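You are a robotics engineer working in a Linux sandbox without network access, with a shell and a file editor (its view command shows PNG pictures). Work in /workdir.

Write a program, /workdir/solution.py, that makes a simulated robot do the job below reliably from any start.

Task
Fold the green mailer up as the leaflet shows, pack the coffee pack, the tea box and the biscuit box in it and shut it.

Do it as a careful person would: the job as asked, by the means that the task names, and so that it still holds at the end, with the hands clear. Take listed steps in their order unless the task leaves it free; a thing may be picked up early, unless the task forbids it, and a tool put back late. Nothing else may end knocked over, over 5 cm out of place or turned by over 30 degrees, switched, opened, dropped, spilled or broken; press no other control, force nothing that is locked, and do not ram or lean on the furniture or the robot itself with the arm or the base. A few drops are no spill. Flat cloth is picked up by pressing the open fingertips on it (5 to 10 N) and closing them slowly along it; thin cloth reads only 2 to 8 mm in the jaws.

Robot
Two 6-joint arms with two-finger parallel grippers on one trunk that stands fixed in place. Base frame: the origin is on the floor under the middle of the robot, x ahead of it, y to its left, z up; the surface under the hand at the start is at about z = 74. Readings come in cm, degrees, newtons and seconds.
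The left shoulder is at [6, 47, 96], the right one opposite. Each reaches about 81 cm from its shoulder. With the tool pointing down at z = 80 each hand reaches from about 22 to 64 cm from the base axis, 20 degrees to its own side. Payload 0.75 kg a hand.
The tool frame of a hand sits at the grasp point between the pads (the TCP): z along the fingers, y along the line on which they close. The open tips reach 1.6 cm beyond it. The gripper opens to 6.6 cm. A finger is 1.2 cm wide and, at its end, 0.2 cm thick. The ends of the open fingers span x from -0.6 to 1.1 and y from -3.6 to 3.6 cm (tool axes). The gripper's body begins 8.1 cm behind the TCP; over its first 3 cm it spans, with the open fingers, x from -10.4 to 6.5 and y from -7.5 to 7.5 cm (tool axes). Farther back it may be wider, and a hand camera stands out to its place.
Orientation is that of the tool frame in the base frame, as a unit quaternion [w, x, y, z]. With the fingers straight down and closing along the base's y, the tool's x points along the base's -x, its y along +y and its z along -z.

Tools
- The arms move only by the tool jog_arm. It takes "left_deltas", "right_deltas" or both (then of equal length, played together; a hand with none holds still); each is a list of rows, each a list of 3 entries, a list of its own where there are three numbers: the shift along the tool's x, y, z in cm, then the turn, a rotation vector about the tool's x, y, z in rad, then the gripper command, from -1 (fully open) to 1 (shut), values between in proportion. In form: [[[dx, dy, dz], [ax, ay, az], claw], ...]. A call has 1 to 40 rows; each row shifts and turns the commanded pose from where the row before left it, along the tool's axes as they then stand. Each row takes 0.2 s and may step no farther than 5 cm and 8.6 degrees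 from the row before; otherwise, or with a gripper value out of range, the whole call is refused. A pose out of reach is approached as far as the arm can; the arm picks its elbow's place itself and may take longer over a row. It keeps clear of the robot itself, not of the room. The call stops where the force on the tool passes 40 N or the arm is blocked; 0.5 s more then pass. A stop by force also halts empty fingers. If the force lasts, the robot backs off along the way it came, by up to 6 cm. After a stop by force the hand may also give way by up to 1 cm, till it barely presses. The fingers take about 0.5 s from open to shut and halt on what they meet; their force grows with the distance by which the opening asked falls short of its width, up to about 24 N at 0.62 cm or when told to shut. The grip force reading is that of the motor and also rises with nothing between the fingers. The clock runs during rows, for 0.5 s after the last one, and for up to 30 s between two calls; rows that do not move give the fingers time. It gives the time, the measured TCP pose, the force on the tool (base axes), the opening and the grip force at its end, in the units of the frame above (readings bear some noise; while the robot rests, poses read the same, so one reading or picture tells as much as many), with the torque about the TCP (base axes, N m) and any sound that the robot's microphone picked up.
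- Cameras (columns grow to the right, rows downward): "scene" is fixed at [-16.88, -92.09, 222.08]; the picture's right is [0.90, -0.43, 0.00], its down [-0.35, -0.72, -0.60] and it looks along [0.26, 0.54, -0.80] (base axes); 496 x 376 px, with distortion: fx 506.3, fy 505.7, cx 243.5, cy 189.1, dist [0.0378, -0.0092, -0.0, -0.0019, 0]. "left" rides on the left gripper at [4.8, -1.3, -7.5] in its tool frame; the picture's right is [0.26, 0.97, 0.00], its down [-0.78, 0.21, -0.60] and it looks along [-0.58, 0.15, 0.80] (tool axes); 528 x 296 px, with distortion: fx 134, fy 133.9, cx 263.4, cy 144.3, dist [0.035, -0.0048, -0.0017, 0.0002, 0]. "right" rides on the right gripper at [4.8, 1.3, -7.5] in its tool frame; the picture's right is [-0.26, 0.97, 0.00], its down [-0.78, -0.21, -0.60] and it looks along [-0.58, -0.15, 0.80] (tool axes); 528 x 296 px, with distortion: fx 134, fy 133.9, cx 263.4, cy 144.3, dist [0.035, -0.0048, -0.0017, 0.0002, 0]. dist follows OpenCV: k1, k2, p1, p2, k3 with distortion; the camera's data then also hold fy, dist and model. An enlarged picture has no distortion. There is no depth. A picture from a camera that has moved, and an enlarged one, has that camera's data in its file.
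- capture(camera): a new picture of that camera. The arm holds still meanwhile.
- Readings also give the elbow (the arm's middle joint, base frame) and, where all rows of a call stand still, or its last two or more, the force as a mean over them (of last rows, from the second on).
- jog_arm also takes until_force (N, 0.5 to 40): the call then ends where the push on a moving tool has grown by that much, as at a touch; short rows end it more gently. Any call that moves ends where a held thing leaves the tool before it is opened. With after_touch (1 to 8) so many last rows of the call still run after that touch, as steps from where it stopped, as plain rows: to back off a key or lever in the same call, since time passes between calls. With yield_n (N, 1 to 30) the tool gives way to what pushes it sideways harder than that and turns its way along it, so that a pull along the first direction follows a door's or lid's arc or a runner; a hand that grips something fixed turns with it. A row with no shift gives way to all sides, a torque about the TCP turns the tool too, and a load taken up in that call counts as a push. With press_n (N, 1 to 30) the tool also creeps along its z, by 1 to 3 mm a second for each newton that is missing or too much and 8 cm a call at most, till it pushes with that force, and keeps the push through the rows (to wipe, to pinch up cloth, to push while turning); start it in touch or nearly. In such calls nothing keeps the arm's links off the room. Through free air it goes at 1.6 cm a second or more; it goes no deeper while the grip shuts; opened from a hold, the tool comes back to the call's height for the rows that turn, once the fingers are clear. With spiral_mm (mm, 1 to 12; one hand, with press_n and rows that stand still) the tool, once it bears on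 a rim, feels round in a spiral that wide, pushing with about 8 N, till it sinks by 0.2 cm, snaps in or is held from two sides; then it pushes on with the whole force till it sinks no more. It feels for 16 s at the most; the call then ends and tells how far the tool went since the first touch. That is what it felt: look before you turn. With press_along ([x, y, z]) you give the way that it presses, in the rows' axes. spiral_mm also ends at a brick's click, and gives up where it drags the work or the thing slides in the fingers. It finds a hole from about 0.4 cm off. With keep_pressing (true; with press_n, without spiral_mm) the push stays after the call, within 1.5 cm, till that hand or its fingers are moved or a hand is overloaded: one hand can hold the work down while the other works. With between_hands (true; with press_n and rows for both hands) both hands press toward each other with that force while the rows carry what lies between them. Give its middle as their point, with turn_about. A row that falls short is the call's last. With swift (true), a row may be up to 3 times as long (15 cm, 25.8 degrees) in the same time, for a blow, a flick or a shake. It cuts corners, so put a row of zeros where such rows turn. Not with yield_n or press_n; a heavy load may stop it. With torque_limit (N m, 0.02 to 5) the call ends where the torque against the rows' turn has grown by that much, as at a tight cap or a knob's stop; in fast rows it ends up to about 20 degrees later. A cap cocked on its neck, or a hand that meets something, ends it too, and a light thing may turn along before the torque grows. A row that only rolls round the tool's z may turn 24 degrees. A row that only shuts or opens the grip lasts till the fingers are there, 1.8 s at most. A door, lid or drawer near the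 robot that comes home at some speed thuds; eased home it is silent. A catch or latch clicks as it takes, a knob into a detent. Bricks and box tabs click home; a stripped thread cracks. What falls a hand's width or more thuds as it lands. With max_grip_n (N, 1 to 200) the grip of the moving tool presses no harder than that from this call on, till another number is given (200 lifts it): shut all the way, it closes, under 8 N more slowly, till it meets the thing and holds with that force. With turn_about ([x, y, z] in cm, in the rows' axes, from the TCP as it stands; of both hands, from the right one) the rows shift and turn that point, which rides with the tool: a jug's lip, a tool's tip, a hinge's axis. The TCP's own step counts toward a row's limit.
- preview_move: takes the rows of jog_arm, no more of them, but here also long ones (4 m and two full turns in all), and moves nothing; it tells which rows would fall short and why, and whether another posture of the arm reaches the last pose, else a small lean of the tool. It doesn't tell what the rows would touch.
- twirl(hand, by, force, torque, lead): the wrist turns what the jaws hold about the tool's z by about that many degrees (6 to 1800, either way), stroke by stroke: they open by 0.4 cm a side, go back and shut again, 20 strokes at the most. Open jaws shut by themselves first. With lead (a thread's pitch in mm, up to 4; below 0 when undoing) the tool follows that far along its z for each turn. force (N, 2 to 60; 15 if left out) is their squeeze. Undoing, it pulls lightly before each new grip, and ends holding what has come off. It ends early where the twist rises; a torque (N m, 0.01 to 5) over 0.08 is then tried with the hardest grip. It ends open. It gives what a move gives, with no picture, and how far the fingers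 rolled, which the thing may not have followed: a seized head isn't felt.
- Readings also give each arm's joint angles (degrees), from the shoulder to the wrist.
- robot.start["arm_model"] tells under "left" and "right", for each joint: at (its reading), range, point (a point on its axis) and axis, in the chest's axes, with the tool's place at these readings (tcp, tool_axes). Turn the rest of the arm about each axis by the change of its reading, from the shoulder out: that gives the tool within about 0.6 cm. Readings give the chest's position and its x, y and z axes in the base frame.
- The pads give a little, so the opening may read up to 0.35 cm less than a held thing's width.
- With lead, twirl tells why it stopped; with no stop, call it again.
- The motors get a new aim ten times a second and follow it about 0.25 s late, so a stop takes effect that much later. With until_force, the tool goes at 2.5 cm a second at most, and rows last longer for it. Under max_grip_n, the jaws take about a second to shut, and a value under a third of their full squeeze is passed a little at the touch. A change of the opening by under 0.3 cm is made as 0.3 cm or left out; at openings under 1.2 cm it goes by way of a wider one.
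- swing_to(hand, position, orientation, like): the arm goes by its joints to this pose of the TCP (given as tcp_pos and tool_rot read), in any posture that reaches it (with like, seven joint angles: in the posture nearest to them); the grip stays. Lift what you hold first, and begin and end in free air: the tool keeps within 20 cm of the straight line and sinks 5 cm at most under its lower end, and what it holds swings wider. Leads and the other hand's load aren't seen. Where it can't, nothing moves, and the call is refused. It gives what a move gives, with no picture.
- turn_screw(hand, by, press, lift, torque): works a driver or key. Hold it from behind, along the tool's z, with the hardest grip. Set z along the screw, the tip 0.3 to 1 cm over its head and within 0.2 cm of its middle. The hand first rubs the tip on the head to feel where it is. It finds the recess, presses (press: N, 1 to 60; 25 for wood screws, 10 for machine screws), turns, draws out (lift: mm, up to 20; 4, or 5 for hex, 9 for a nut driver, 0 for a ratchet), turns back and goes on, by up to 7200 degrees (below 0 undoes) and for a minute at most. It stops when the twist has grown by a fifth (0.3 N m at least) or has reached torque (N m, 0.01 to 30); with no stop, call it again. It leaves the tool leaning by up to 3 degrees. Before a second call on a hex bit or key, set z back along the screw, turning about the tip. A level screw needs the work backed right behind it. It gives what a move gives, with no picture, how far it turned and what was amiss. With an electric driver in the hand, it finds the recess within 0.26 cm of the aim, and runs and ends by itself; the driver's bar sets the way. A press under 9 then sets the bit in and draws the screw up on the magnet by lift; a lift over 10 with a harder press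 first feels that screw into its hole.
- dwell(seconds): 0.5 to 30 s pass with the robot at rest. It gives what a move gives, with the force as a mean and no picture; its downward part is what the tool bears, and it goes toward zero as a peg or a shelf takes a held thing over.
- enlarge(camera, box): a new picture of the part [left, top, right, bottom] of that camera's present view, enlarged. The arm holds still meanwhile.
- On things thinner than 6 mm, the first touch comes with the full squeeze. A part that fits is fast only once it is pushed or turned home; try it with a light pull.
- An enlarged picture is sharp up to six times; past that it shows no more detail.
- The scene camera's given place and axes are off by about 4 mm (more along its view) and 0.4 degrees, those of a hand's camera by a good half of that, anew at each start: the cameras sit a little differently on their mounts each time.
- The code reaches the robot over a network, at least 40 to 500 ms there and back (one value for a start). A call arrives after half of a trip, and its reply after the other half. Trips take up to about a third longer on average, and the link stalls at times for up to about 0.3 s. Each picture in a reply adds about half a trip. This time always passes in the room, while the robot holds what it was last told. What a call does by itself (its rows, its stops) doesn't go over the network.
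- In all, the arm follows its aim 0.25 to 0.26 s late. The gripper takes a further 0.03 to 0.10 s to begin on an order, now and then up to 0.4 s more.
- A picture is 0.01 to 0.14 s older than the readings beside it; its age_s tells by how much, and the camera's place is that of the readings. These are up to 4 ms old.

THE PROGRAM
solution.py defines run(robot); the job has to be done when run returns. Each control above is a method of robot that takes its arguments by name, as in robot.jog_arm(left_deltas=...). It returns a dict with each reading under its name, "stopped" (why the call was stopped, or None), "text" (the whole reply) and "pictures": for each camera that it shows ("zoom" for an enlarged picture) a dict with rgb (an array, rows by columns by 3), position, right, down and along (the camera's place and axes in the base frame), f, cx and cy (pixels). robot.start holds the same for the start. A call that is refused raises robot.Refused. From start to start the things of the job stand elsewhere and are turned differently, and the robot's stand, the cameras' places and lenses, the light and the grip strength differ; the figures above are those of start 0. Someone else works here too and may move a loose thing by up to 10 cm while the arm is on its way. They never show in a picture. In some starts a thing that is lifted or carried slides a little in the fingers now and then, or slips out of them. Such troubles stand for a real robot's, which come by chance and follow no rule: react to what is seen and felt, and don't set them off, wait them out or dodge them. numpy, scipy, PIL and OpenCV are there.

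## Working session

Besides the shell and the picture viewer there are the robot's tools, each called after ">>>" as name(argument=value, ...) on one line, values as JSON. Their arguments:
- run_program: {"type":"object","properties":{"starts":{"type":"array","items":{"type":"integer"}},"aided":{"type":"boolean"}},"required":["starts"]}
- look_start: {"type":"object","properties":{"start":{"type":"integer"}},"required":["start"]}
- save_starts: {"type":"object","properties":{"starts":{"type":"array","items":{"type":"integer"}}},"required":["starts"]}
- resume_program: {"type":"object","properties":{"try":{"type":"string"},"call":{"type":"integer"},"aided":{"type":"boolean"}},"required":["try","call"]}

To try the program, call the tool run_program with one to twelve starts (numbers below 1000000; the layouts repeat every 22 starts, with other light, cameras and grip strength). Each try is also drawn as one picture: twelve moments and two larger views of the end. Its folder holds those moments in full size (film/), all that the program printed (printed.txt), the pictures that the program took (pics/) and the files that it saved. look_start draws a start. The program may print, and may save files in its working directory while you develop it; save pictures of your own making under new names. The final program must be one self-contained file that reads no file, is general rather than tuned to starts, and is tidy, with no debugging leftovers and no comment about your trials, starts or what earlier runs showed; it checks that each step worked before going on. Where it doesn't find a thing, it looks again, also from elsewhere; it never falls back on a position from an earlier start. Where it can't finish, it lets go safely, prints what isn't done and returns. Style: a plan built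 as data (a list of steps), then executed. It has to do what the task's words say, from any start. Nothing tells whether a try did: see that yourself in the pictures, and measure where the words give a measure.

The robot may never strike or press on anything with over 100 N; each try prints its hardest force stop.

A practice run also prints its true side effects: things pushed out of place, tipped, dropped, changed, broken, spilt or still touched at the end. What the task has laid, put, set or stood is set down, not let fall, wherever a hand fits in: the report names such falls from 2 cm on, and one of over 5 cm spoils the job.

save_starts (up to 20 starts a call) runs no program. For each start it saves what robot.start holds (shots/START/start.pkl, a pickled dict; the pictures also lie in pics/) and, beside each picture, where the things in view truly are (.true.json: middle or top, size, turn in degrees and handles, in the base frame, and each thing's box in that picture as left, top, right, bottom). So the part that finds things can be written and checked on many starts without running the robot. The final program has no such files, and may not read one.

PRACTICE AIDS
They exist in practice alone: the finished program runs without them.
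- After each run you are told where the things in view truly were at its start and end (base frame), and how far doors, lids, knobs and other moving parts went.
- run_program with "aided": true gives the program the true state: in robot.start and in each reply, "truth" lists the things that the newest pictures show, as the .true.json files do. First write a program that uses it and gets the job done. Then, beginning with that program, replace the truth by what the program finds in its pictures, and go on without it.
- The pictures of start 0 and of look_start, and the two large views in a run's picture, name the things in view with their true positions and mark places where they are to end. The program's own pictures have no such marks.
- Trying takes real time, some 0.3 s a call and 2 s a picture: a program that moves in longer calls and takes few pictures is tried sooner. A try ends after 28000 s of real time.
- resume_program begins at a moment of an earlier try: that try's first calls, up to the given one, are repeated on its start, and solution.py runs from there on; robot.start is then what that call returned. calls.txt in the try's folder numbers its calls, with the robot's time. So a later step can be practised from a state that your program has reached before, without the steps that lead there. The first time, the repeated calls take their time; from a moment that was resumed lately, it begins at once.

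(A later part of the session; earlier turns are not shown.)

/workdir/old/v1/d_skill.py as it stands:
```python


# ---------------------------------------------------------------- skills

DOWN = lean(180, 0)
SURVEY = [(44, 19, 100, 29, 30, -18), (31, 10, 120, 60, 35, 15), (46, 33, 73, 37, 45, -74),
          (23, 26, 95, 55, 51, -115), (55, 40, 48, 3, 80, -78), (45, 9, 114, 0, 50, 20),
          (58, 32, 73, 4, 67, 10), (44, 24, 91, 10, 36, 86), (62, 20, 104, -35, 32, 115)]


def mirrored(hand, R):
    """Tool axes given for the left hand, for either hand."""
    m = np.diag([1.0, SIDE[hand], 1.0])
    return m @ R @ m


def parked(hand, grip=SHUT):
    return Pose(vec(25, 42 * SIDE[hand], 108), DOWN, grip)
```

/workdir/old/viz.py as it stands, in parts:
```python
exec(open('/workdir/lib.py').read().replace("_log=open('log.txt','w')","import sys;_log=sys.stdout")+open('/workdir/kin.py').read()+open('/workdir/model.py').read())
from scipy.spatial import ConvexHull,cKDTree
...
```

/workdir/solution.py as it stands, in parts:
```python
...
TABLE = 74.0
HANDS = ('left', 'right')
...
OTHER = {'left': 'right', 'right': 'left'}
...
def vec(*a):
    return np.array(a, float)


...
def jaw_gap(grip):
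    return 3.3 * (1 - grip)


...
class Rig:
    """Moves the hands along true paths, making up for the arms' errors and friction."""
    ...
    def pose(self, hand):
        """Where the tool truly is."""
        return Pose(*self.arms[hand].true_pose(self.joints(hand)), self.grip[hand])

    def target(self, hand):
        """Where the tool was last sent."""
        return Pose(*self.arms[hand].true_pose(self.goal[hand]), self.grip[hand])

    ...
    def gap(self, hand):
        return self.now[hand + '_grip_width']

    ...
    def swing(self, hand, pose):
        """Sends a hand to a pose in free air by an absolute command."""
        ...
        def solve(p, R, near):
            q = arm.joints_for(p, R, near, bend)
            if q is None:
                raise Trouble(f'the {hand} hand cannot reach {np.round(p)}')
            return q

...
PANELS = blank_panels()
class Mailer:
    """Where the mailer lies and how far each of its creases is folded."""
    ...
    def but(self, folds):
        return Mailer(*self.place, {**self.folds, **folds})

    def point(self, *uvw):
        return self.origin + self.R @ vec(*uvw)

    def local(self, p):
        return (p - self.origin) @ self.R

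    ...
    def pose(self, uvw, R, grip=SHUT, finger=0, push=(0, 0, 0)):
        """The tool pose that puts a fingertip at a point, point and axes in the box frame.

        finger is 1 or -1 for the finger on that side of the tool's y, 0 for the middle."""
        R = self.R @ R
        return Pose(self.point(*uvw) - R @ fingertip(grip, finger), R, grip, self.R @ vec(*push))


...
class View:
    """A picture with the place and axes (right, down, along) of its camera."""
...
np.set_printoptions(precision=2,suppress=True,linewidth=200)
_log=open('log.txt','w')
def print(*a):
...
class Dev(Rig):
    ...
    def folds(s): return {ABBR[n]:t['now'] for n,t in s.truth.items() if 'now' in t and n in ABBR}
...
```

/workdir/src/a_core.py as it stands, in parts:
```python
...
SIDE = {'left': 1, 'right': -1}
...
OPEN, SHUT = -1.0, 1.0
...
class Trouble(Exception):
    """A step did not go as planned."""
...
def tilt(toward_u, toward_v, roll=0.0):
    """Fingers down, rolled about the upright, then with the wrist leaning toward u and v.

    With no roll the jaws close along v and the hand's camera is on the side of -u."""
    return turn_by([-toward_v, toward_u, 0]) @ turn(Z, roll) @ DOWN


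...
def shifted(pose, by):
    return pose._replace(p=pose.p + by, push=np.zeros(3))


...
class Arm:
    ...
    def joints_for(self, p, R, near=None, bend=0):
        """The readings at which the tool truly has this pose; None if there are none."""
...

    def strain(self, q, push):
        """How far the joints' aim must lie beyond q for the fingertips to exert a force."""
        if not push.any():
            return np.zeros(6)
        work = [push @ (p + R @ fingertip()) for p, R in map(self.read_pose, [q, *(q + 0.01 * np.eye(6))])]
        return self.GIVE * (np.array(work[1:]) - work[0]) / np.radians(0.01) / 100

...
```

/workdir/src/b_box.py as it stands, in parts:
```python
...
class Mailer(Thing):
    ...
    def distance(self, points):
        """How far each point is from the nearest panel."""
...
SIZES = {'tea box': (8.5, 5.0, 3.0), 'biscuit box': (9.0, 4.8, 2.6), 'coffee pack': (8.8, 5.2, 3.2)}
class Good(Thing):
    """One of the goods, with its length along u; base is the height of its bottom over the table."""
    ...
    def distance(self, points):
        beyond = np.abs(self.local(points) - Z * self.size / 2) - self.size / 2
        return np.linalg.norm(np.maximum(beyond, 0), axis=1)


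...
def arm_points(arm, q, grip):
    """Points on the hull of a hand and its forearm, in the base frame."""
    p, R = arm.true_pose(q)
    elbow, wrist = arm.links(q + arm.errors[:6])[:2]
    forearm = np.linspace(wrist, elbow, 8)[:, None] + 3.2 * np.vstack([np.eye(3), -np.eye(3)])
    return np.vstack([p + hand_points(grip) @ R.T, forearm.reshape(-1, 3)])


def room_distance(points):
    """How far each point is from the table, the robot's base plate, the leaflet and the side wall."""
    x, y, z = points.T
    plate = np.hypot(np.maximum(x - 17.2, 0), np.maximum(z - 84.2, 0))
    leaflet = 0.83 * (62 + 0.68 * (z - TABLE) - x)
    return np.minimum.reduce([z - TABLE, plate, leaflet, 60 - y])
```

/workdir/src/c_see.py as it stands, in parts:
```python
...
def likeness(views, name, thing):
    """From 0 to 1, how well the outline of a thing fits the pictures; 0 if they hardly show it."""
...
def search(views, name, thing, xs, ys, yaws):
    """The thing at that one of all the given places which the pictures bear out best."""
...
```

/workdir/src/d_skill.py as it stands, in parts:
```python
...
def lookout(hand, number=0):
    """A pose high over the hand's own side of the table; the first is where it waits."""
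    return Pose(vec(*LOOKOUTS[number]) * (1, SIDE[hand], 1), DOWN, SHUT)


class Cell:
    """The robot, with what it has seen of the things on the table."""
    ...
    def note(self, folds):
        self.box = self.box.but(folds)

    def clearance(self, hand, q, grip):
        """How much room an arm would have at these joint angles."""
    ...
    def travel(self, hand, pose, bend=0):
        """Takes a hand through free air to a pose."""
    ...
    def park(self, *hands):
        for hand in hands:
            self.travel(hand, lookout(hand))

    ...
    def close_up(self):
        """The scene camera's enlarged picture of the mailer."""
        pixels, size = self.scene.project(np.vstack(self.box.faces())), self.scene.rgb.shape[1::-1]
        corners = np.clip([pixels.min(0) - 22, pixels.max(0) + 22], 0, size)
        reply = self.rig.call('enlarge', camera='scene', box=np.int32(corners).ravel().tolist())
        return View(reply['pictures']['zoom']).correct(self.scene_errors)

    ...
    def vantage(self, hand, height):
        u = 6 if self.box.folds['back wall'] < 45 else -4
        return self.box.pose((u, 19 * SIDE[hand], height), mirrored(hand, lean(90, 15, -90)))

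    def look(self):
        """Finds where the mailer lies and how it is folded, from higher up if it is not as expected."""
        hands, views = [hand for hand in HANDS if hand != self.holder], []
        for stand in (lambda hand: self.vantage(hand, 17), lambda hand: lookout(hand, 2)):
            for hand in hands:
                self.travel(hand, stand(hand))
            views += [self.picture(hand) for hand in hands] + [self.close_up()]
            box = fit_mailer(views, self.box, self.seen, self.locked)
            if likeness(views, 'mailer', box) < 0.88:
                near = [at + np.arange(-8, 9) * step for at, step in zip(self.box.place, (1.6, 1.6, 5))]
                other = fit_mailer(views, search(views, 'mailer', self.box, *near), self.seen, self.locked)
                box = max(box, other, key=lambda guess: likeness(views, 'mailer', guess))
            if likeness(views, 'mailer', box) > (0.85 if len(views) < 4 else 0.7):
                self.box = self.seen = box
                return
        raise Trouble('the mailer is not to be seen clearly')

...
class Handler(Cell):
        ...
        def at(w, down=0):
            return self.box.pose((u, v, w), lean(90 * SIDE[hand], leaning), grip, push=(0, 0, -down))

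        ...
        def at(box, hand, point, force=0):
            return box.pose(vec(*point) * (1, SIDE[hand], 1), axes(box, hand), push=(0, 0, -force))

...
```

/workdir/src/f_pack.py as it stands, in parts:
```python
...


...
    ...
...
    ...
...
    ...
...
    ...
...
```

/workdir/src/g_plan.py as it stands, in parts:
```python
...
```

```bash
        rig.move({hand: shut._replace(grip=grip_for(3))}, rest=3, max_grip_n=200)
        rig.move({hand: [jaws(11.6, 1.6, 8.4, 1.6), jaws(11.6, 10, 8.4, 10)]})
        self.note({hand + panel: 90 for panel in (' outer wall', ' wall top', ' inner wall')})
        self.travel(hand, thumb(11))
        rig.move({hand: thumb(8)}, rest=1)
        for force in (10, 25):
            rig.move({hand: thumb(6.7, force)}, step=0.5, rest=3)
        rig.move({hand: [thumb(6.7), thumb(12)]})

    def on_lid(self, angle, along, v, inward):
        return self.box.but({'lid': angle}).spot('lid', 12.45 + along, v, inward)

    def lean_lid_back(self):
        """Bends the lid back, out of the way of the hands."""
        def at(angle):
            return self.box.pose(self.on_lid(angle, 11, 5, 0.3), tilt(-45, 20, -90))

        self.clamp('right')
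        start = self.box.folds['lid'] + 15
        self.travel('left', backed(at(start), 6))
        self.rig.move({'left': [at(start), *map(at, span(start, -60, 15))]}, step=2, rest=1)
        self.rig.wait(8)
        self.rig.move({'left': [at(-30), at(0), at(15)]}, step=2)
E
cat > src/f_pack.py <<'E'


# ---------------------------------------------------------------- the goods

PACKING_AXES = tilt(-10, 0, 180)
PACKED_U = 0.6  # leaves room for the flap behind the front wall
PACKED_EDGE = 8.6  # leaves room for the wings along the side walls


def own_hand(thing):
    return 'left' if thing.place[1] > 0 else 'right'


class Packer(Folder):
    """Picks the goods up and sets them down."""

    def grasp_for(self, name, depth, orientations):
        """The hand, and the tool axes in the good's frame, that take it with most room; earlier axes are preferred."""
        good = self.goods[name]
        hand, choices = own_hand(good), []
        for rank, axes in enumerate(orientations):
            for way in (good, good.at(good.place + (0, 0, 180))):
                pose = way.pose((0, 0, good.size[2] - depth), axes, OPEN)
                q = self.rig.arms[hand].joints_for(pose.p, pose.R)
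                if q is not None:
                    body = arm_points(self.rig.arms[hand], q, OPEN)
                    room = room_distance(body[body[:, 2] > TABLE + 4]).min()
                    choices.append((min(room, 1.5) - 0.3 * rank - abs(q[5] + 40) / 1000, way, axes))
        if not choices:
            raise Trouble(f'the {name} is out of reach')
        _, self.goods[name], axes = max(choices, key=lambda choice: choice[0])
        return hand, axes

    def pick(self, name, depth, orientations):
        """Takes one of the goods by its long sides; gives the hand and a function for the pose that sets it at a place."""
        def at(place, base, grip=SHUT):
            return good.at(place, base).pose((0, 0, good.size[2] - depth), axes, grip)

        rig = self.rig
        for _ in range(4):
            (hand, axes), good = self.grasp_for(name, depth, orientations), self.goods[name]
            self.park(OTHER[hand])
            self.travel(hand, at(good.place, good.base + 8, OPEN))
            if self.inspect(hand, name) < 1.5:
                break
        else:
            raise Trouble(f'the {name} keeps moving')
        (hand, axes), good = self.grasp_for(name, depth, orientations), self.goods[name]
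        self.travel(hand, at(good.place, good.base + (8 if good.base else 5), OPEN))
        rig.move({hand: at(good.place, good.base, OPEN)}, step=1, rest=1)
        grasp = at(good.place, good.base)
        rig.move({hand: grasp}, rest=6, max_grip_n=20)
        if abs(rig.gap(hand) - good.size[1]) > 0.7:
            raise Trouble(f'the {name} is not in the jaws')
        self.load[hand] = name, (good.corners() - grasp.p) @ grasp.R
        rig.move({hand: at(good.place, 8.3 if good.base else 1.5)}, step=1.5, carrying=True)
        return hand, at

    def set_down(self, hand, at, place, base, play):
        """Lowers the good that a hand carries, opens by play and rises."""
        rig, good = self.rig, self.goods[self.load[hand][0]]
        if rig.gap(hand) < good.size[1] - 0.7:
            raise Trouble(f'the {good.name} has slipped out')
        rig.move({hand: [at(place, base + 1.2), at(place, base - 0.1)]}, step=1.2, rest=1, carrying=True)
        grip = grip_for(good.size[1] + play)
        rig.move({hand: at(place, base - 0.1, grip)}, rest=3, max_grip_n=200)
        del self.load[hand]
        self.goods[good.name] = good.at(place, base)
        rig.move({hand: [at(place, base + 3, grip), at(place, base + 11, grip)]}, step=1.5, rest=1)
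        self.inspect(hand, good.name)

    def is_aside(self, name):
        corners = self.goods[name].corners()
        return np.abs(corners[:, 1]).min() > 34.5 and corners[:, 0].min() > 23

    def free_spot(self, good, side):
        """The nearest place at one side of the table that the other goods leave free."""
        others = [other for other in self.goods.values() if other.name != good.name]

        def cost(place):
            outline = np.linspace(good.at(place).corners(), good.at(place).corners()[::-1], 5).reshape(-1, 3)
            room = min(other.distance(outline).min() for other in others)
            return np.hypot(*(place - good.place)[:2]) + 20 * max(4 - room, 0)

        yaw = 180 * np.round(good.place[2] / 180)
        return min((vec(x, side * y, yaw) for x in range(30, 54, 2) for y in (39, 43, 48)), key=cost)

    def set_aside(self, name):
        """Moves one of the goods out of the room that the folding takes."""
        hand, at = self.pick(name, 1.9, [tilt(0, 0), tilt(0, 10), tilt(0, -10), tilt(0, 18), tilt(0, -18)])
        place = self.free_spot(self.goods[name], SIDE[hand])
        self.travel(hand, at(place, 1.5))
        self.set_down(hand, at, place, 0, 1.4)

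    def packed_corners(self, name):
        return self.box.local(self.goods[name].corners())

    def is_packed(self, name):
        return bool(self.goods[name].base) and (np.abs(self.packed_corners(name))[:, :2] < (6.2, 9.7)).all()

    def pack(self, name, depth, v=None):
        """Sets one of the goods into the box, at v or else between the others."""
        def in_base(across):
            return np.r_[self.box.point(PACKED_U, across, 0)[:2], self.box.place[2]]

        if v is None:
            edges = [self.packed_corners(other)[:, 1] for other in self.goods if other != name]
            v = np.mean([edge[np.abs(edge).argmin()] for edge in edges])
        hand, at = self.pick(name, depth, [PACKING_AXES])
        if not self.goods[name].base:
            beside = in_base(19 * SIDE[hand])
            self.travel(hand, at(beside, 1.5))
            self.rig.move({hand: at(beside, 8.3)}, carrying=True)
        self.rig.move({hand: at(in_base(v), 8.3)}, rest=1, carrying=True)
        self.set_down(hand, at, in_base(v), CARD, 0.35)

    def is_shoved(self, name):
        return np.abs(self.packed_corners(name)[:, 1]).max() > PACKED_EDGE - 0.35

    def shove(self, name):
        """Pushes a packed good up to its side wall, with the hand from across the box."""
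        u, v, _ = self.box.local(self.goods[name].origin)
        side, half = np.sign(v), self.goods[name].size[1] / 2
        hand, end = 'right' if side > 0 else 'left', PACKED_EDGE - half

        def at(middle, w):
            return self.box.pose((u, side * (middle - half - 0.6), w), mirrored(hand, tilt(-6, 10, 90)), grip_for(3.5))

        self.park(OTHER[hand])
        self.approach(hand, at(abs(v) - 1.2, 13))
        self.rig.move({hand: at(abs(v) - 1.2, 1.4)}, step=2)
        self.rig.move({hand: at(end, 1.4)}, step=0.5, rest=1)
        self.rig.move({hand: [at(end - 1, 1.4), at(end - 1, 13)]}, rest=1)
        self.inspect(hand, name)


# ---------------------------------------------------------------- shutting the box

class Job(Packer):
    """Shuts the packed box, and gets the hands free when something has gone wrong."""

    def crease_flap(self):
        """Slides the open jaws over the flap from its side and bends it."""
        self.clamp('right')
        rig, lid, start = self.rig, self.box.folds['lid'], self.box.folds['flap']

        def at(angle, gap=0.7, v=7):
            box = self.box.but({'lid': lid + angle / 15, 'flap': angle})
            return box.pose(box.spot('flap', 27.42, v), box.axes('flap') @ lean(90, 90, -90), grip_for(gap))

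        self.travel('left', at(start, 6.6, 19))
        rig.move({'left': at(start, 6.6)}, step=2, rest=1)
        for gap in (1.3, 0.7):
            rig.move({'left': at(start, gap)}, rest=3)
        rig.move({'left': [*map(at, span(start, 120, 17))]}, rest=1)
        rig.wait(3)
        rig.move({'left': [*map(at, span(120, 55, 17))]})
        rig.move({'left': at(55, 3.3)}, rest=2)
        rig.move({'left': at(55, 3.3, 20)})
        self.unclamp()

    def fold_wings(self, place):
        """Holds the lid by both wings, creases it, and lowers it with the wings folded in.

        On the way the box is slid out to a place where the wrists have room behind the wings."""
        rig, folds = self.rig, self.box.folds

        def at(hand, lid, wing, gap=0, down=0, box=None):
            box, panel = (box or self.box).but({'lid': lid, hand + ' wing': wing}), hand + ' wing'
            axes = box.axes(panel) @ mirrored(hand, lean(49, 90, -90))
            return box.pose(box.spot(panel, 19.95, 12.38 * SIDE[hand]), axes, grip_for(gap), push=(0, 0, -down))

        def found(hand, gap):
            return at(hand, folds['lid'], folds[hand + ' wing'], gap)

        def both(way, down, **pace):
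            rig.move({h: [at(h, lid, wing, down=down) for lid, wing in way] for h in HANDS}, rest=1, **pace)

        for hand in HANDS:
            self.approach(hand, backed(found(hand, 6.6), 7), bend=-1)
        for gap in (6.6, 1.3):
            rig.move({h: found(h, gap) for h in HANDS}, step=2, rest=3)
        rig.move({h: found(h, 0) for h in HANDS}, rest=4, max_grip_n=12)
        start = min(folds['lid'], 8)
        both([(start, np.mean([folds[h + ' wing'] for h in HANDS]) / 2), (start, -5), (0, -5)], 2)
        boxes = self.box.on_the_way(place, 5)
        rig.move({h: [at(h, lid, -5, down=4, box=box) for lid, box in zip((14, 28, 42, 56, 70), boxes)] for h in HANDS},
                 step=2, rest=1)
        self.box = boxes[-1]
        rig.wait(10)
        both([(50, 0), (30, 0), (8, 0)], 2)
        both([(8, wing) for wing in span(0, 92, 16)], 1, turn_step=2.5)
        both([(lid, 92) for lid in span(8, 39, 8)], 2)
        rig.wait(4)
        both([(39, 90)], 0)
        rig.move({h: at(h, 39, 90, 2.2) for h in HANDS}, rest=6, max_grip_n=200)
        out = {h: backed(at(h, 39, 90, 2.2), 5.3) for h in HANDS}
        rig.move(out, step=1, rest=1)
        rig.move({h: [shifted(out[h], vec(0, 6 * SIDE[h], 0)), shifted(out[h], vec(2, 12 * SIDE[h], 8))] for h in HANDS}, step=2)

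    def tuck_flap(self):
        """Leads the flap in behind the front wall, while the right hand backs the box."""
        rig, box = self.rig, self.box
        lid, flap = box.folds['lid'], box.folds['flap']

        def finger(lid, flap, gap=0.25):
            point = box.but({'lid': lid, 'flap': flap}).spot('flap', 27.72, -2, -gap)
            axes = turn(Y, -np.interp(lid, [55, 62, 71], [16, 22, 28])) @ lean(90, 14)
            return box.pose(point, axes, grip_for(4.5), -1)

        def backstop(u, w=4.2):
            return box.pose((u, -1.5, w), turn(Y, 20) @ lean(-90, 20, 90), grip_for(5))

        self.approach('right', backstop(10, 16))
        self.travel('left', finger(lid, flap, 7))
        rig.move({'right': [backstop(8.5), backstop(7)]}, step=1.5)
        way = [(lid, flap), (lid + 2, max(flap, 75)), (max(lid + 5, 52), 100), (max(lid + 7, 56), 114)]
        rig.move({'left': [finger(*angles) for angles in way]}, step=1, rest=1)
        rig.move({'left': [finger(61, 117), finger(66, 116), finger(71, 112)]}, step=0.7, rest=1)
        rig.move({'left': [finger(71, 108, 1), backed(finger(71, 108, 1), 8)]})
        rig.move({'right': [backstop(8.5), backstop(10, 16)]})

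    def press_lid(self):
        def at(angle, gap=0.25, force=0):
            return self.box.pose(self.on_lid(angle, 10, 0, -gap), tilt(-10, 12, 180), push=(0, 0, -force))

        start = self.box.folds['lid']
        self.park('right')
        self.approach('left', at(start - 2, 4))
        self.rig.move({'left': [at(start), *map(at, span(start, 90, 7)), at(90, force=7)]}, step=0.7, rest=2)
        self.rig.wait(15)
        self.rig.move({'left': [at(90), at(90, 8)]}, step=1)

    def let_go(self):
        """Frees each hand that is at work; a good that is still held is first put back on the table."""
        rig = self.rig
        for hand, (name, _) in list(self.load.items()):
            try:
                if rig.gap(hand) > 2:
                    self.put_back(hand, self.goods[name])
            finally:
                del self.load[hand]
        for hand in HANDS:
            if hand != self.holder and self.clearance(hand, rig.joints(hand), rig.grip[hand]) < 3:
                pose = rig.pose(hand)._replace(grip=min(rig.grip[hand], grip_for(rig.gap(hand) + 1.5)))
                rig.move({hand: pose}, rest=3, max_grip_n=200)
                rig.move({hand: [backed(pose, 5), shifted(backed(pose, 8), 3 * Z)]}, step=1.5)

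    def put_back(self, hand, good):
        pose, corners = self.rig.pose(hand), self.load[hand][1]
        under = pose.p[2] - (pose.p + corners @ pose.R.T)[:, 2].min()
        x, y, _ = self.free_spot(good, SIDE[hand])
        self.rig.move({hand: pose._replace(p=vec(*pose.p[:2], TABLE + under + 8.5))}, carrying=True)
        self.travel(hand, pose._replace(p=vec(x, y, TABLE + under + 4)))
        self.rig.move({hand: pose._replace(p=vec(x, y, TABLE + under))}, step=1.2, rest=1, carrying=True)
        self.goods[good.name] = good.at((x, y, 0), 0)
E
cat > src/g_plan.py <<'E'


# ---------------------------------------------------------------- the plan

# act(job) does a step and done(job) tells whether it is done. folds are the angles at which the
# creases should then come to rest; the mailer is looked at afterwards unless they are None.
# needs names an earlier step that must still hold; locks are the folds that the step fixes for good.
Step = namedtuple('Step', 'name act done folds needs locks', defaults=[None, None, ()])
TRIES = 4


def do(skill, *args):
    return lambda job: skill(job, *args)


def folded(least):
    return lambda job: all(job.box.folds[name] >= angle for name, angle in least.items())


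def either(*checks):
    return lambda job: any(check(job) for check in checks)


def ear_steps(hand, place):
    return [Step(f'fold the {hand} {end} ear in', do(Job.fold_ear, hand, end, top, place),
                 folded({f'{hand} {end} ear': 62}), {f'{hand} {end} ear': rest})
            for end, top, rest in (('back', 158, 85), ('front', 152, 92))]


def side_steps(hand, place):
    outer, top, inner = (f'{hand} {panel}' for panel in ('outer wall', 'wall top', 'inner wall'))
    upright = dict.fromkeys([outer, top, inner, hand + ' front ear', hand + ' back ear', 'front wall', 'back wall'], 90)
    return [Step(f'curl the {hand} side', do(Job.curl_side, hand, place), folded({outer: 35, top: 25}),
                 {outer: 50, top: 52, inner: 10}),
            Step(f'roll and lock the {hand} side', do(Job.roll_side, hand, place), folded({outer: 83, top: 60}),
                 upright, f'curl the {hand} side', upright)]


def packing_steps(name, depth, v):
    return [Step(f'pack the {name}', do(Job.pack, name, depth, v), do(Job.is_packed, name)),
            Step(f'push the {name} to its wall', do(Job.shove, name), do(Job.is_shoved, name))]


def make_plan():
    near, far, middle, outmost, closing = (31, -2, 0), (43.5, -2, 0), (40, 0, 0), (51.5, 0, 0), (37, -3, -5)
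    facing = {'left': (42, -2, -12), 'right': (42, -2, 12)}
    wings_in = {'lid': 27, 'left wing': 72, 'right wing': 72}
    return [
        Step('find the blank and the goods', Job.survey, lambda job: job.seen is not None),
        *(Step(f'set the {name} aside', do(Job.set_aside, name), do(Job.is_aside, name)) for name in SIZES),
        Step('lay the blank straight', do(Job.lay_blank, near), do(Job.lies_at, near, (1.5, 2, 5)), {}),
        Step('lift the right wing', Job.lift_wing, either(folded({'right wing': 7}), folded({'back wall': 10})),
             {'right wing': 16}),
        Step('raise the back wall', Job.raise_back_wall, folded({'back wall': 68}),
             {'back wall': 86, 'lid': 3, 'left back ear': -35, 'right back ear': -35}, 'lift the right wing'),
        Step('push the blank outward', do(Job.push_blank, far), do(Job.lies_at, np.add(far, (2, 0, 0)), (4, 5, 10)), {}),
        Step('lift the front wall', Job.lift_front_wall, folded({'front wall': 6}), {'front wall': 13}),
        Step('raise the front wall', Job.raise_front_wall, folded({'front wall': 58}), {'front wall': 76},
             'lift the front wall'),
        *ear_steps('right', facing['right']),
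        *ear_steps('left', facing['left']),
        *side_steps('left', facing['left']),
        Step('lean the lid back', Job.lean_lid_back, lambda job: job.box.folds['lid'] < -15, {'lid': -30}),
        *side_steps('right', facing['right']),
        Step('set the tray straight', do(Job.carry_to, middle),
             lambda job: not job.holder and job.lies_at(middle, (2.5, 2.5, 6)), {}),
        *packing_steps('tea box', 2.0, 3.4),
        *packing_steps('biscuit box', 1.8, -3.5),
        Step('pack the coffee pack', do(Job.pack, 'coffee pack', 1.4), do(Job.is_packed, 'coffee pack')),
        Step('crease the flap', Job.crease_flap, folded({'flap': 40}), {'flap': 54}),
        Step('fold the wings in', do(Job.fold_wings, outmost), folded(wings_in),
             {'lid': 37, 'left wing': 86, 'right wing': 86}),
        Step('draw the box near', do(Job.draw_near, closing), lambda job: job.box.place[0] < 41, {}),
        Step('tuck the flap in', Job.tuck_flap, folded({'lid': 58, 'flap': 85}), {'lid': 67, 'flap': 108},
             'fold the wings in'),
        Step('press the lid shut', Job.press_lid, folded({'lid': 85, 'flap': 80}), {'lid': 89, 'flap': 91},
             'tuck the flap in'),
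    ]


def attempt(name, *actions):
    """Does things in turn, up to the first that gets into trouble; tells whether all went well."""
    try:
        for action in actions:
            action()
    except Trouble as trouble:
        print(f'{name}: {trouble}')
        return False
    return True


def perform(job, step):
    """Tries a step once, and looks at what came of it."""
    went_well = attempt(step.name, lambda: step.act(job))
    if not went_well:
        attempt('letting go', job.let_go)
    if job.seen and (step.folds is not None or not went_well):
        job.note(step.folds or {})
        if not attempt('looking', job.look):
            job.box = job.seen


def execute(job, plan):
    """Works through the plan; gives the steps that are left undone."""
    names, tries, i = [step.name for step in plan], Counter(), 0
    while i < len(plan):
        step = plan[i]
        if step.done(job):
            job.locked.update(step.locks)
            if step.locks:
                job.note(step.locks)
            i += 1
        elif tries[i] == TRIES:
            break
        elif step.needs and not plan[names.index(step.needs)].done(job):
            tries[i] += 1
            i = names.index(step.needs)
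        else:
            tries[i] += 1
            perform(job, step)
    return plan[i:]


def run(robot):
    job = Job(robot)
    undone = execute(job, make_plan())
    attempt('clearing the hands', job.unclamp, lambda: job.park(*HANDS))
    print('Not done: ' + '; '.join(step.name for step in undone) if undone else 'The mailer is folded, packed and shut.')
E
python3 - <<'E'
import re
p='/workdir/src/a_core.py'; s=open(p).read()
s=s.replace("from collections import namedtuple","from collections import Counter, namedtuple")
s=s.replace("def steer(self, routes, grips):","def steer(self, routes, grips, **options):")
s=s.replace("for q in t[1:] + t[-1:]] for h, t in tracks.items()})\n\n    def row","for q in t[1:] + t[-1:]] for h, t in tracks.items()}, **options)\n\n    def row")
open(p,'w').write(s)
E
grep -n "steer" -A9 src/a_core.py | tail -5
```

```text
330-            count = max(self.rows_for(h, np.linspace(tracks[h][-1], q, 13), 3.5, 7.0) for h, q in ends.items())
331-            for h, q in ends.items():
332-                tracks[h] += list(np.linspace(tracks[h][-1], q, int(count) + 2)[1:])
333-        self.play({h: [(q, grips[h], np.zeros(3)) for q in t[1:] + t[-1:]] for h, t in tracks.items()}, **options)
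334-
```

```bash
cd /workdir && python3 - <<'E'
p='/workdir/src/d_skill.py'; s=open(p).read()
s=s.replace('''    def look(self):
        """Finds where the mailer lies and how it is folded, from higher up if it is not as expected."""
        hands, views = [hand for hand in HANDS if hand != self.holder], []
''','''    def look(self, perhaps=None):
        """Finds where the mailer lies and how it is folded, from higher up if it is not as expected.

        Its folds may lie anywhere between the expected ones and those given, or else those last seen."""
        hands, views = [hand for hand in HANDS if hand != self.holder], []
        other = self.seen.but(perhaps or {})
''')
s=s.replace('''            box = fit_mailer(views, self.box, self.seen, self.locked)
''','''            box = fit_mailer(views, self.box, other, self.locked)
''')
s=s.replace('''                other = fit_mailer(views, search(views, 'mailer', self.box, *near), self.seen, self.locked)
                box = max(box, other, key=lambda guess: likeness(views, 'mailer', guess))
''','''                moved = fit_mailer(views, search(views, 'mailer', self.box, *near), other, self.locked)
                box = max(box, moved, key=lambda guess: likeness(views, 'mailer', guess))
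''')
open(p,'w').write(s)
p='/workdir/src/g_plan.py'; s=open(p).read()
a=s.index("    went_well = attempt("); b=s.index("def execute")
s=s[:a]+'''    if not attempt(step.name, lambda: step.act(job)):
        attempt('letting go', job.let_go)
        seen = not job.seen or attempt('looking', lambda: job.look(step.folds))
    else:
        seen = step.folds is None or attempt('looking', lambda: job.note(step.folds), job.look)
    if not seen:
        job.box = job.seen


'''+s[b:]
s=s.replace("def execute(job, plan):","def execute(job, plan):")
open(p,'w').write(s)
E
cat > src/dev.py <<'E'


import pickle, os, traceback, time
np.set_printoptions(precision=2,suppress=True,linewidth=200)
_log=open('log.txt','w')
def print(*a):
    _log.write(' '.join(str(v) for v in a).replace("'",'')+'\n'); _log.flush()
ABBR={'green mailer '+k:k for k in PANELS}
for _s in HANDS: ABBR[f'green mailer {_s} lid wing']=_s+' wing'
ABBR['green mailer tuck flap']='flap'
def short(n): return ''.join(w[0] for w in n.split()).upper() if ' ' in n else n.upper()
class DEV: n=0; truth={}; fresh=set(); off=np.zeros(3); resume=None; stop=None; said={}; t0=time.time(); pics=0; verbose=0; job=None
def note_truth(r):
    for t in r.get('truth') or []: DEV.truth[t['name']]=t; DEV.fresh.add(t['name'])
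_call=Rig.call
def call(s,name,**a):
    DEV.n+=1; r=_call(s,name,**a); note_truth(r); DEV.pics+=name in('capture','enlarge')
    extra=[l for l in r['text'].split('\n') if not l.startswith(('time:','left_','right_','chest','stop')) and 'joints allow' not in l]
    if r.get('stopped'): print('   STOP',DEV.n,r['stopped'][:80])
    if extra and name in('jog_arm','swing_to','dwell'): print('   TEXT',DEV.n,str(extra)[:200])
    if name=='jog_arm' and not r.get('stopped') and DEV.job and DEV.job.box:
        for h in HANDS:
            if h+'_deltas' in a:
                d=s.pose(h).p-s.target(h).p
                if np.linalg.norm(d)>(0 if DEV.verbose else 1.0): print(f'   off #{DEV.n}',h[0],'tip',DEV.job.box.local(s.tip(h)),'d',d@DEV.job.box.R,'F',(vec(*r[h+'_ft_force'])@DEV.job.box.R).round(),'gap',s.gap(h))
    return r
Rig.call=call
_vinit=View.__init__
def vinit(s,*a): _vinit(s,*a); s.n=DEV.n
View.__init__=vinit
class Pk(pickle.Pickler):
    def persistent_id(s,o):
        if isinstance(o,type) and globals().get(o.__name__) is o: return o.__name__
        if o is getattr(DEV,'robot',DEV): return '#robot'
class Unpk(pickle.Unpickler):
    def persistent_load(s,k): return getattr(DEV,'robot',None) if k=='#robot' else globals()[k]
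def dump(o,f):
    with open(f,'wb') as fh: Pk(fh).dump(o)
def load(f): return Unpk(open(f,'rb')).load()
def true_folds(): return {ABBR[n]:t['now'] for n,t in DEV.truth.items() if 'now' in t and n in ABBR}
def true_place(name='green mailer'):
    t=DEV.truth[name]; return vec(*t['centre'][:2],t['yaw']+90)
def meta(views): return [(v.n,v.arm and v.arm.name,v.camera) for v in views]
_fit=fit_mailer
def fit_mailer(views,expected,before,fixed):
    t=time.process_time(); m=_fit(views,expected,before,fixed); L=[round(likeness([v],'mailer',m),2) for v in views]
    T=true_folds(); fresh={ABBR.get(n) for n in DEV.fresh}; o=''
    for n in PANELS:
        a,b=m.folds[n],T.get(n,0) if DEV.truth else m.folds[n]
        if n not in fixed and (abs(b-DEV.said.get(n,0))>4 or abs(a-b)>5 and n in fresh):
            o+=f" {short(n)}={a:.0f}"+((f"/{b:.0f}" if n in fresh else f"/({b:.0f})")+'!'*(abs(a-b)>10) if DEV.truth else ''); DEV.said[n]=b
    e=f" err {(m.place-true_place()-DEV.off+180)%360-180}"+(f" TILT {DEV.truth['green mailer']['tilt']}" if DEV.truth['green mailer']['tilt'] else '') if DEV.truth else ''
    print(f'   look #{DEV.n}',m.place.round(1),e,[float(l) for l in L],o)
    dump(dict(views=meta(views),expected=(expected.place,expected.folds),before=(before.place,before.folds),fixed=set(fixed),fit=(m.place,m.folds),truth=(true_place()+DEV.off,T,fresh) if DEV.truth else None),f'look_{DEV.n:03}.pkl')
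    DEV.fresh=set(); return m
_cal=calibrate
def calibrate(arms,views,blank):
    m=_cal(arms,views,blank)
    if DEV.truth: DEV.off=(m.place-true_place()+180)%360-180
    print('   cal',blank.place,m.place,'off',DEV.off,np.sort([likeness([v],'mailer',m) for v in views])[[0,1,3,10]],[arms[h].errors[:6] for h in HANDS]); return m
_like=likeness
_rec=Cell.recognise
def recognise(s,name,views,xs,ys):
    ok=_rec(s,name,views,xs,ys); g=s.goods.get(name); e=''
    if ok and name in DEV.truth:
        e=g.place-true_place(name)-DEV.off; e[2]=(e[2]+90)%180-90; e=f"err {e}"+(f" TILT {DEV.truth[name]['tilt']}" if DEV.truth[name]['tilt'] else '')
    print(f'   good #{DEV.n}',name[:3],ok and (g.place.round(1) if not g.base else f'in {s.box.local(g.origin)[:2]} {(g.place[2]-s.box.place[2]+90)%180-90:.0f}'),ok and round(likeness(views,name,g),2),e,'SIDE'*bool(ok and g.size[1]<4))
    dump(dict(name=name,views=meta(views),xs=xs,ys=ys,box=(s.box.place,s.box.folds),locked=set(s.locked),truth=true_place(name)+DEV.off if name in DEV.truth else None),f'good_{DEV.n:03}_{name[:3]}.pkl')
    return ok
Cell.recognise=recognise
_route=Cell.route
def route(s,hand,end,grip):
    r=_route(s,hand,end,grip); st=s.rig.goal[hand]
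    c=[s.clearance(hand,q,grip) for a,b in zip([st]+r,r) for q in np.linspace(a,b,int(np.abs(b-a).max()/4)+2)]
    if min(c)<min(1.5,c[0]-.4,c[-1]-.4) or DEV.verbose>1: print(f'   route #{DEV.n}',hand,len(r),f'{c[0]:.1f} {min(c):.1f} {c[-1]:.1f}',end.round())
    return r
Cell.route=route
_perform=perform
class Halt(Exception): pass
def perform(job,step):
    if DEV.stop and step.name.startswith(DEV.stop): raise Halt
    now,job.rig.now=job.rig.now,None
    dump((job,step.name,{k:getattr(DEV,k) for k in('n','truth','off','said')}),f'state_{DEV.n:03}.pkl'); job.rig.now=now
    print(f"[{DEV.n}] {step.name}  t={now['time']:.0f}"); _perform(job,step)
def run(robot):
    DEV.robot=robot; plan=make_plan()
    try:
        if DEV.resume:
            job,name,d=load(DEV.resume); job.rig.now=robot.start
            for k,v in d.items(): setattr(DEV,k,v)
            plan=plan[[s.name for s in plan].index(getattr(DEV,'first',name)):]
            plan=[s._replace(needs=s.needs if s.needs in [t.name for t in plan] else None) for s in plan]
        else: job=Job(robot)
        DEV.job=job; note_truth(robot.start)
        undone=execute(job,plan)
        attempt('clearing the hands',job.unclamp,lambda:job.park(*HANDS))
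        print('UNDONE',undone[0].name) if undone else print('ALL DONE')
        job.close_up()
    except Halt: pass
    except Exception: print(traceback.format_exc()[-1200:])
    print(f'calls {DEV.n} pics {DEV.pics} real {time.time()-DEV.t0:.0f} cpu {time.process_time():.0f}')
E
cat > mk.sh <<'E'
#!/bin/bash
# mk.sh [python lines for the dev build]; mk.sh final
cd /workdir; cat src/[a-g]_*.py > solution.py
if [ "$1" != final ]; then cat src/dev.py >> solution.py; for l in "$@"; do echo "$l" >> solution.py; done; fi
python3 -m py_compile solution.py
E
cat > env.py <<'E'
import sys,glob,json
exec(''.join(open(f).read() for f in sorted(glob.glob('/workdir/src/[a-g]_*.py'))+['/workdir/src/dev.py']).replace("_log=open('log.txt','w')","_log=sys.stdout"))
from PIL import Image
E
cat > dry.py <<'E'
exec(open('/workdir/env.py').read())
dump=lambda *a:None
class Fake:
    Refused=KeyError
    def __init__(s,n):
        s.start=pickle.load(open(f'/workdir/shots/{n}/start.pkl','rb')); s.start.pop('truth',None); s.T={}
        for f in glob.glob(f'/workdir/shots/{n}/pics/*.true.json'):
            for t in json.load(open(f))['things']: s.T[t['name']]=t
def fcall(s,name,**a):
    DEV.n+=1; s.now=dict(s.now)
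    if name=='swing_to': s.goal[a['hand']]=np.delete(a['like'],2)
    for h in HANDS:
        s.now[h+'_joint angles']=np.insert(s.goal[h],2,0); s.now[h+'_grip_width']=max(jaw_gap(s.grip[h]),5)
    s.now['stopped']=None; return s.now
Rig.call=fcall
_row=Rig.row
def row(s,hand,goal,grip,push):
    q0=s.goal[hand]; r=_row(s,hand,goal,grip,push); a=s.arms[hand]
    W=STAT.setdefault(CUR[0],dict(clamp=0,jump=0,q5=99,lim=99,room=99,other=99))
    W['clamp']+=np.linalg.norm(r[0])>4.9 or np.linalg.norm(r[1])>np.radians(8.45); W['jump']=max(W['jump'],np.abs(goal-q0).max())
    W['q5']=min(W['q5'],abs(goal[4])); W['lim']=min(W['lim'],np.minimum(goal-a.LOW,a.HIGH-goal).min())
    p=arm_points(a,goal,grip); W['room']=min(W['room'],room_distance(p[p[:,2]>TABLE+3]).min())
    o=OTHER[hand]
    if not getattr(s,'two',0): W['other']=min(W['other'],cdist(p,arm_points(s.arms[o],s.goal[o],s.grip[o])).min())
    return r
Rig.row=row
_play=Rig.play
def play(s,tracks,**k):
    s.two=len(tracks)>1
    if s.two:
        W=STAT.setdefault(CUR[0],dict(clamp=0,jump=0,q5=99,lim=99,room=99,other=99))
        for a,b in zip(tracks['left'],tracks['right']): W['other']=min(W['other'],cdist(arm_points(s.arms['left'],*a[:2]),arm_points(s.arms['right'],*b[:2])).min())
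    _play(s,tracks,**k)
Rig.play=play
def survey(s):
    T=s.rig.robot.T; P=lambda n:vec(*T[n]['centre'][:2],T[n]['yaw']+90)
    for h in HANDS: s.rig.swing(h,s.rig.solve(h,lookout(h)))
    s.box=s.seen=Mailer(P('green mailer')); s.goods={n:Good(n,P(n)) for n in SIZES}
def look(s,perhaps=None):
    for h in HANDS:
        if h!=s.holder: s.travel(h,s.vantage(h,17))
    s.seen=s.box
Job.survey=survey; Cell.look=look; Cell.approach=Cell.travel
def inspect(s,hand,name):
    if CUR[0].startswith('push the'):
        g=s.goods[name]; u,v,_=s.box.local(g.origin); s.goods[name]=g.at(np.r_[s.box.point(u,np.sign(v)*(8.6-g.size[1]/2),0)[:2],g.place[2]])
    return 0
Cell.inspect=inspect
CUR=['']
def perform(job,step):
    CUR[0]=step.name; n=DEV.n
    try: _perform(job,step)
    except Exception: print(step.name,traceback.format_exc()[-700:]); raise SystemExit
    W=STAT.get(step.name)
    if W and (ALL or W['clamp'] or W['lim']<4 or W['room']<1 or W['other']<4): print(f'{step.name:32}',DEV.n-n,' '.join(f'{k} {v:.1f}' for k,v in W.items()))
    if len(sys.argv)>2 and step.name.startswith('lay the'): print(DEV.n,{n[:3]:g.place.round() for n,g in job.goods.items()}); raise Halt
ALL=len(sys.argv)==2
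for n in sys.argv[1:]:
    STAT={}; DEV.n=0; job=Job(Fake(int(n))); print('start',n)
    try: print([s.name for s in execute(job,make_plan())][:1],DEV.n)
    except Halt: pass
E
./mk.sh && time python3 dry.py 5
```

```text
start 5
set the tea box aside            10 clamp 0.0 jump 6.0 q5 42.8 lim 26.0 room 3.1 other 60.1
set the biscuit box aside        10 clamp 0.0 jump 7.8 q5 22.5 lim 26.0 room 3.2 other 66.4
set the coffee pack aside        10 clamp 0.0 jump 6.5 q5 27.5 lim 26.0 room 3.3 other 61.5
lay the blank straight           7 clamp 0.0 jump 10.9 q5 9.6 lim 23.9 room 3.0 other 11.6
lift the right wing              14 clamp 0.0 jump 6.7 q5 48.8 lim 4.7 room 3.0 other 4.2
raise the back wall              24 clamp 0.0 jump 10.3 q5 19.6 lim 9.9 room 1.7 other 10.4
push the blank outward           7 clamp 0.0 jump 8.2 q5 28.4 lim 30.8 room 0.9 other 27.2
   route #97 right 2 4.5 1.3 8.8 [ 31.  12. 102.  15.  59.  24.]
lift the front wall              14 clamp 0.0 jump 8.5 q5 37.7 lim 9.9 room 3.0 other 2.3
raise the front wall             10 clamp 0.0 jump 8.6 q5 41.5 lim 10.5 room 2.9 other 1.4
fold the right back ear in       12 clamp 0.0 jump 7.0 q5 23.1 lim 9.8 room 1.9 other 11.8
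fold the right front ear in      5 clamp 0.0 jump 7.3 q5 35.8 lim 30.1 room 3.3 other 5.5
fold the left back ear in        15 clamp 0.0 jump 7.4 q5 17.0 lim 7.3 room 1.9 other 11.8
fold the left front ear in       5 clamp 0.0 jump 7.3 q5 38.1 lim 25.5 room 3.3 other 5.5
curl the left side               12 clamp 0.0 jump 8.9 q5 21.1 lim 26.7 room 3.0 other 4.3
roll and lock the left side      15 clamp 0.0 jump 8.5 q5 30.6 lim 24.4 room 3.2 other 4.4
lean the lid back                5 clamp 0.0 jump 6.3 q5 16.9 lim 19.5 room 10.0 other 8.2
curl the right side              22 clamp 0.0 jump 8.8 q5 21.1 lim 26.0 room 3.0 other 4.3
roll and lock the right side     15 clamp 0.0 jump 8.7 q5 29.6 lim 29.2 room 3.2 other 4.4
set the tray straight            9 clamp 0.0 jump 6.6 q5 23.5 lim 26.0 room 3.8 other 21.8
pack the tea box                 12 clamp 0.0 jump 8.1 q5 38.2 lim 17.9 room 3.3 other 30.9
push the tea box to its wall     5 clamp 0.0 jump 7.5 q5 50.0 lim 11.3 room 3.1 other 34.6
pack the biscuit box             11 clamp 0.0 jump 9.3 q5 37.4 lim 17.8 room 3.1 other 33.2
push the biscuit box to its wall 5 clamp 0.0 jump 7.5 q5 50.3 lim 10.9 room 3.1 other 34.4
pack the coffee pack             11 clamp 0.0 jump 11.0 q5 39.3 lim 12.3 room 3.0 other 33.0
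crease the flap                  21 clamp 0.0 jump 6.5 q5 1.0 lim 14.8 room 4.4 other 15.2
fold the wings in                19 clamp 0.0 jump 12.7 q5 0.5 lim 11.6 room 3.4 other 2.4
draw the box near                7 clamp 0.0 jump 10.1 q5 36.3 lim 1.1 room 0.3 other 17.0
tuck the flap in                 9 clamp 0.0 jump 8.6 q5 37.4 lim 10.4 room 3.4 other 4.1
press the lid shut               7 clamp 0.0 jump 5.7 q5 47.7 lim 26.0 room 4.9 other 28.5
[] 330
real	0m39.966s
user	0m39.793s
sys	0m0.216s
```

```bash
cd /workdir && (python3 dry.py 0 1 2 3 4 6 7 8 9 10 > o1.txt & python3 dry.py 11 12 13 14 15 16 17 18 19 > o2.txt; wait); cat o1.txt o2.txt | sed 's/array//g' | cut -c1-150 | paste -sd' ' | sed 's/start/\nstart/g' | tr -s ' '
```

```text
start 0 set the coffee pack aside: the left hand cannot reach [30. 48. 78.] 42 {tea: ([ 42., 39., 180.]), bis: ([ 30., -39., 180.]), cof: ([30., 48., 0.])} 
start 1 29 {tea: ([30., 39., -0.]), bis: ([ 30., -39., 360.]), cof: ([42., 43., 74.])} 
start 2 39 {tea: ([48., 39., -0.]), bis: ([ 48., -39., 360.]), cof: ([ 30., 39., 360.])} 
start 3 set the tea box aside 10 clamp 0.0 jump 9.0 q5 50.4 lim 1.9 room 3.1 other 58.3 39 {tea: ([ 52., 39., 180.]), bis: ([ 42., -39., 360.]), cof: ([30., 39., 0.])} 
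start 4 set the biscuit box aside 10 clamp 0.0 jump 8.7 q5 18.6 lim 19.4 room 0.0 other 64.3 39 {tea: ([52., 39., -0.]), bis: ([ 30., -39., 360.]), cof: ([30., 39., -0.])} 
start 6 39 {tea: ([44., 39., -0.]), bis: ([ 30., -39., 360.]), cof: ([ 30., 39., 360.])} 
start 7 29 {tea: ([46., 39., -0.]), bis: ([ 42., -39., 180.]), cof: ([ 33., 40., 263.])} 
start 8 39 {tea: ([40., 39., -0.]), bis: ([ 50., -39., 360.]), cof: ([ 30., 48., 360.])} 
start 9 set the biscuit box aside 10 clamp 0.0 jump 7.1 q5 39.2 lim 3.9 room 3.2 other 60.5 29 {tea: ([50., 39., 0.]), bis: ([ 44., -39., 180.]), cof: ([ 31., 45., 161.])} 
start 10 39 {tea: ([ 32., 39., 360.]), bis: ([ 34., -39., 180.]), cof: ([52., 39., -0.])} 
start 11 39 {tea: ([ 52., 39., 360.]), bis: ([ 38., -39., 180.]), cof: ([30., 39., 0.])} 
start 12 set the tea box aside 10 clamp 0.0 jump 7.7 q5 22.8 lim 3.9 room 0.9 other 59.4 29 {tea: ([ 44., 39., 180.]), bis: ([ 30., -39., 0.]), cof: ([ 32., 44., 243.])} 
start 13 39 {tea: ([52., 39., -0.]), bis: ([ 36., -39., 360.]), cof: ([30., 39., -0.])} 
start 14 set the tea box aside 10 clamp 0.0 jump 9.3 q5 47.6 lim 2.4 room 3.1 other 54.8 39 {tea: ([ 50., 39., 180.]), bis: ([ 36., -39., 0.]), cof: ([30., 39., 0.])} 
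start 15 39 {tea: ([44., 39., -0.]), bis: ([ 42., -39., 180.]), cof: ([ 30., 39., 180.])} 
start 16 set the coffee pack aside 10 clamp 0.0 jump 7.7 q5 50.6 lim 1.9 room 3.3 other 61.6 29 {tea: ([ 37., 48., -57.]), bis: ([ 50., -39., 360.]), cof: ([ 52., 39., 180.])} 
start 17 29 {tea: ([48., 39., -0.]), bis: ([ 30., -39., 360.]), cof: ([ 34., 44., 116.])} 
start 18 set the coffee pack aside: the left hand cannot reach [30. 48. 78.] set the coffee pack aside 13 clamp 0.0 jump 7.9 q5 22.6 lim 11.6 room 0.0 other 28.5 42 {tea: ([ 42., 39., 180.]), bis: ([ 42., -39., 180.]), cof: ([30., 48., 0.])} 
start 19 29 {tea: ([ 36., 44., -37.]), bis: ([ 30., -39., 180.]), cof: ([ 50., 39., 360.])}
```

```bash
cd /workdir && python3 - <<'E'
p='/workdir/src/b_box.py'; s=open(p).read()
s=s.replace('''    plate = np.hypot(np.maximum(x - 17.2, 0), np.maximum(z - 84.2, 0))
''','''    plate = np.hypot(np.maximum(x - 17.2, 0), np.maximum(z - 84.2, 0)) + np.minimum(np.maximum(x - 17.2, z - 84.2), 0)
''')
open(p,'w').write(s)
p='/workdir/src/a_core.py'; s=open(p).read()
s=s.replace('''    def strain(self, q, push):''','''    def has_play(self, pose):
        """Whether a pose is reached with every joint well inside its range."""
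        q = self.joints_for(pose.p, pose.R)
        return q is not None and np.minimum(q - self.LOW, self.HIGH - q).min() > 8

    def strain(self, q, push):''')
open(p,'w').write(s)
p='/workdir/src/f_pack.py'; s=open(p).read()
a=s.index("    def grasp_for"); b=s.index("    def pick")
s=s[:a]+'''    def grasp_for(self, name, depth, orientations):
        """The hand, and the tool axes in the good's frame, that take it most squarely with room to spare."""
        good = self.goods[name]
        hand, choices = own_hand(good), []
        arm = self.rig.arms[hand]
        for axes, way in product(orientations, (good, good.at(good.place + (0, 0, 180)))):
            pose = way.pose((0, 0, good.size[2] - depth), axes, OPEN)
            if arm.has_play(pose) and arm.has_play(shifted(pose, 8 * Z)):
                q = self.rig.solve(hand, pose)
                body = arm_points(arm, q, OPEN)
                room = room_distance(body[body[:, 2] > TABLE + 4]).min()
                choices.append((min(room, 1.5) - np.abs(axes[:2, 2]) @ (0.5, 2.5) - abs(q[5] + 20) / 2000, way, axes))
        if not choices:
            raise Trouble(f'the {name} is out of reach')
        _, self.goods[name], axes = max(choices, key=lambda choice: choice[0])
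        return hand, axes

'''+s[b:]
a=s.index("    def free_spot"); b=s.index("    def packed_corners")
s=s[:a]+'''    def free_spots(self, good, hand):
        """Places at a hand's side of the table, the nearest one that the other goods leave free first."""
        others = [other for other in self.goods.values() if other.name != good.name]

        def cost(place):
            corners = good.at(place).corners()
            room = min(other.distance(np.linspace(corners, corners[::-1], 5).reshape(-1, 3)).min() for other in others)
            turned = abs((place[2] - good.place[2] + 180) % 360 - 180)
            return np.hypot(*(place - good.place)[:2]) + 20 * max(4 - room, 0) + turned / 100

        return sorted(np.array(list(product(range(30, 54, 2), (39, 43, 48), (0, 180)))) * (1, SIDE[hand], 1), key=cost)

    def set_aside(self, name):
        """Moves one of the goods out of the room that the folding takes."""
        hand, at = self.pick(name, 1.9, [tilt(*by) for by in product((0, 15, -15), (0, 10, -10, 18, -18))])
        place = next(p for p in self.free_spots(self.goods[name], hand) if self.rig.arms[hand].has_play(at(p, 0)))
        self.travel(hand, at(place, 1.5))
        self.set_down(hand, at, place, 0, 1.4)

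'''+s[b:]
s=s.replace("x, y, _ = self.free_spot(good, SIDE[hand])","x, y, _ = self.free_spots(good, hand)[0]")
open(p,'w').write(s)
E
python3 dry.py 0 3 4 8 12 18 | sed 's/array//g' | cut -c1-150 | paste -sd' ' | sed 's/start/\nstart/g' | tr -s ' '; ./mk.sh
```

```text
start 0 39 {tea: ([42., 39., 0.]), bis: ([ 30., -39., 180.]), cof: ([30., 48., 0.])} 
start 3 39 {tea: ([52., 39., 0.]), bis: ([ 42., -39., 0.]), cof: ([30., 39., 0.])} 
start 4 39 {tea: ([52., 39., 0.]), bis: ([ 30., -39., 0.]), cof: ([30., 39., 0.])} 
start 8 39 {tea: ([40., 39., 0.]), bis: ([ 50., -39., 0.]), cof: ([30., 48., 0.])} 
start 12 29 {tea: ([44., 39., 0.]), bis: ([ 30., -39., 0.]), cof: ([ 32., 44., 243.])} 
start 18 set the coffee pack aside 10 clamp 0.0 jump 6.4 q5 39.4 lim 26.0 room 0.7 other 64.4 39 {tea: ([42., 39., 0.]), bis: ([ 42., -39., 0.]), cof: ([30., 48., 0.])}
```

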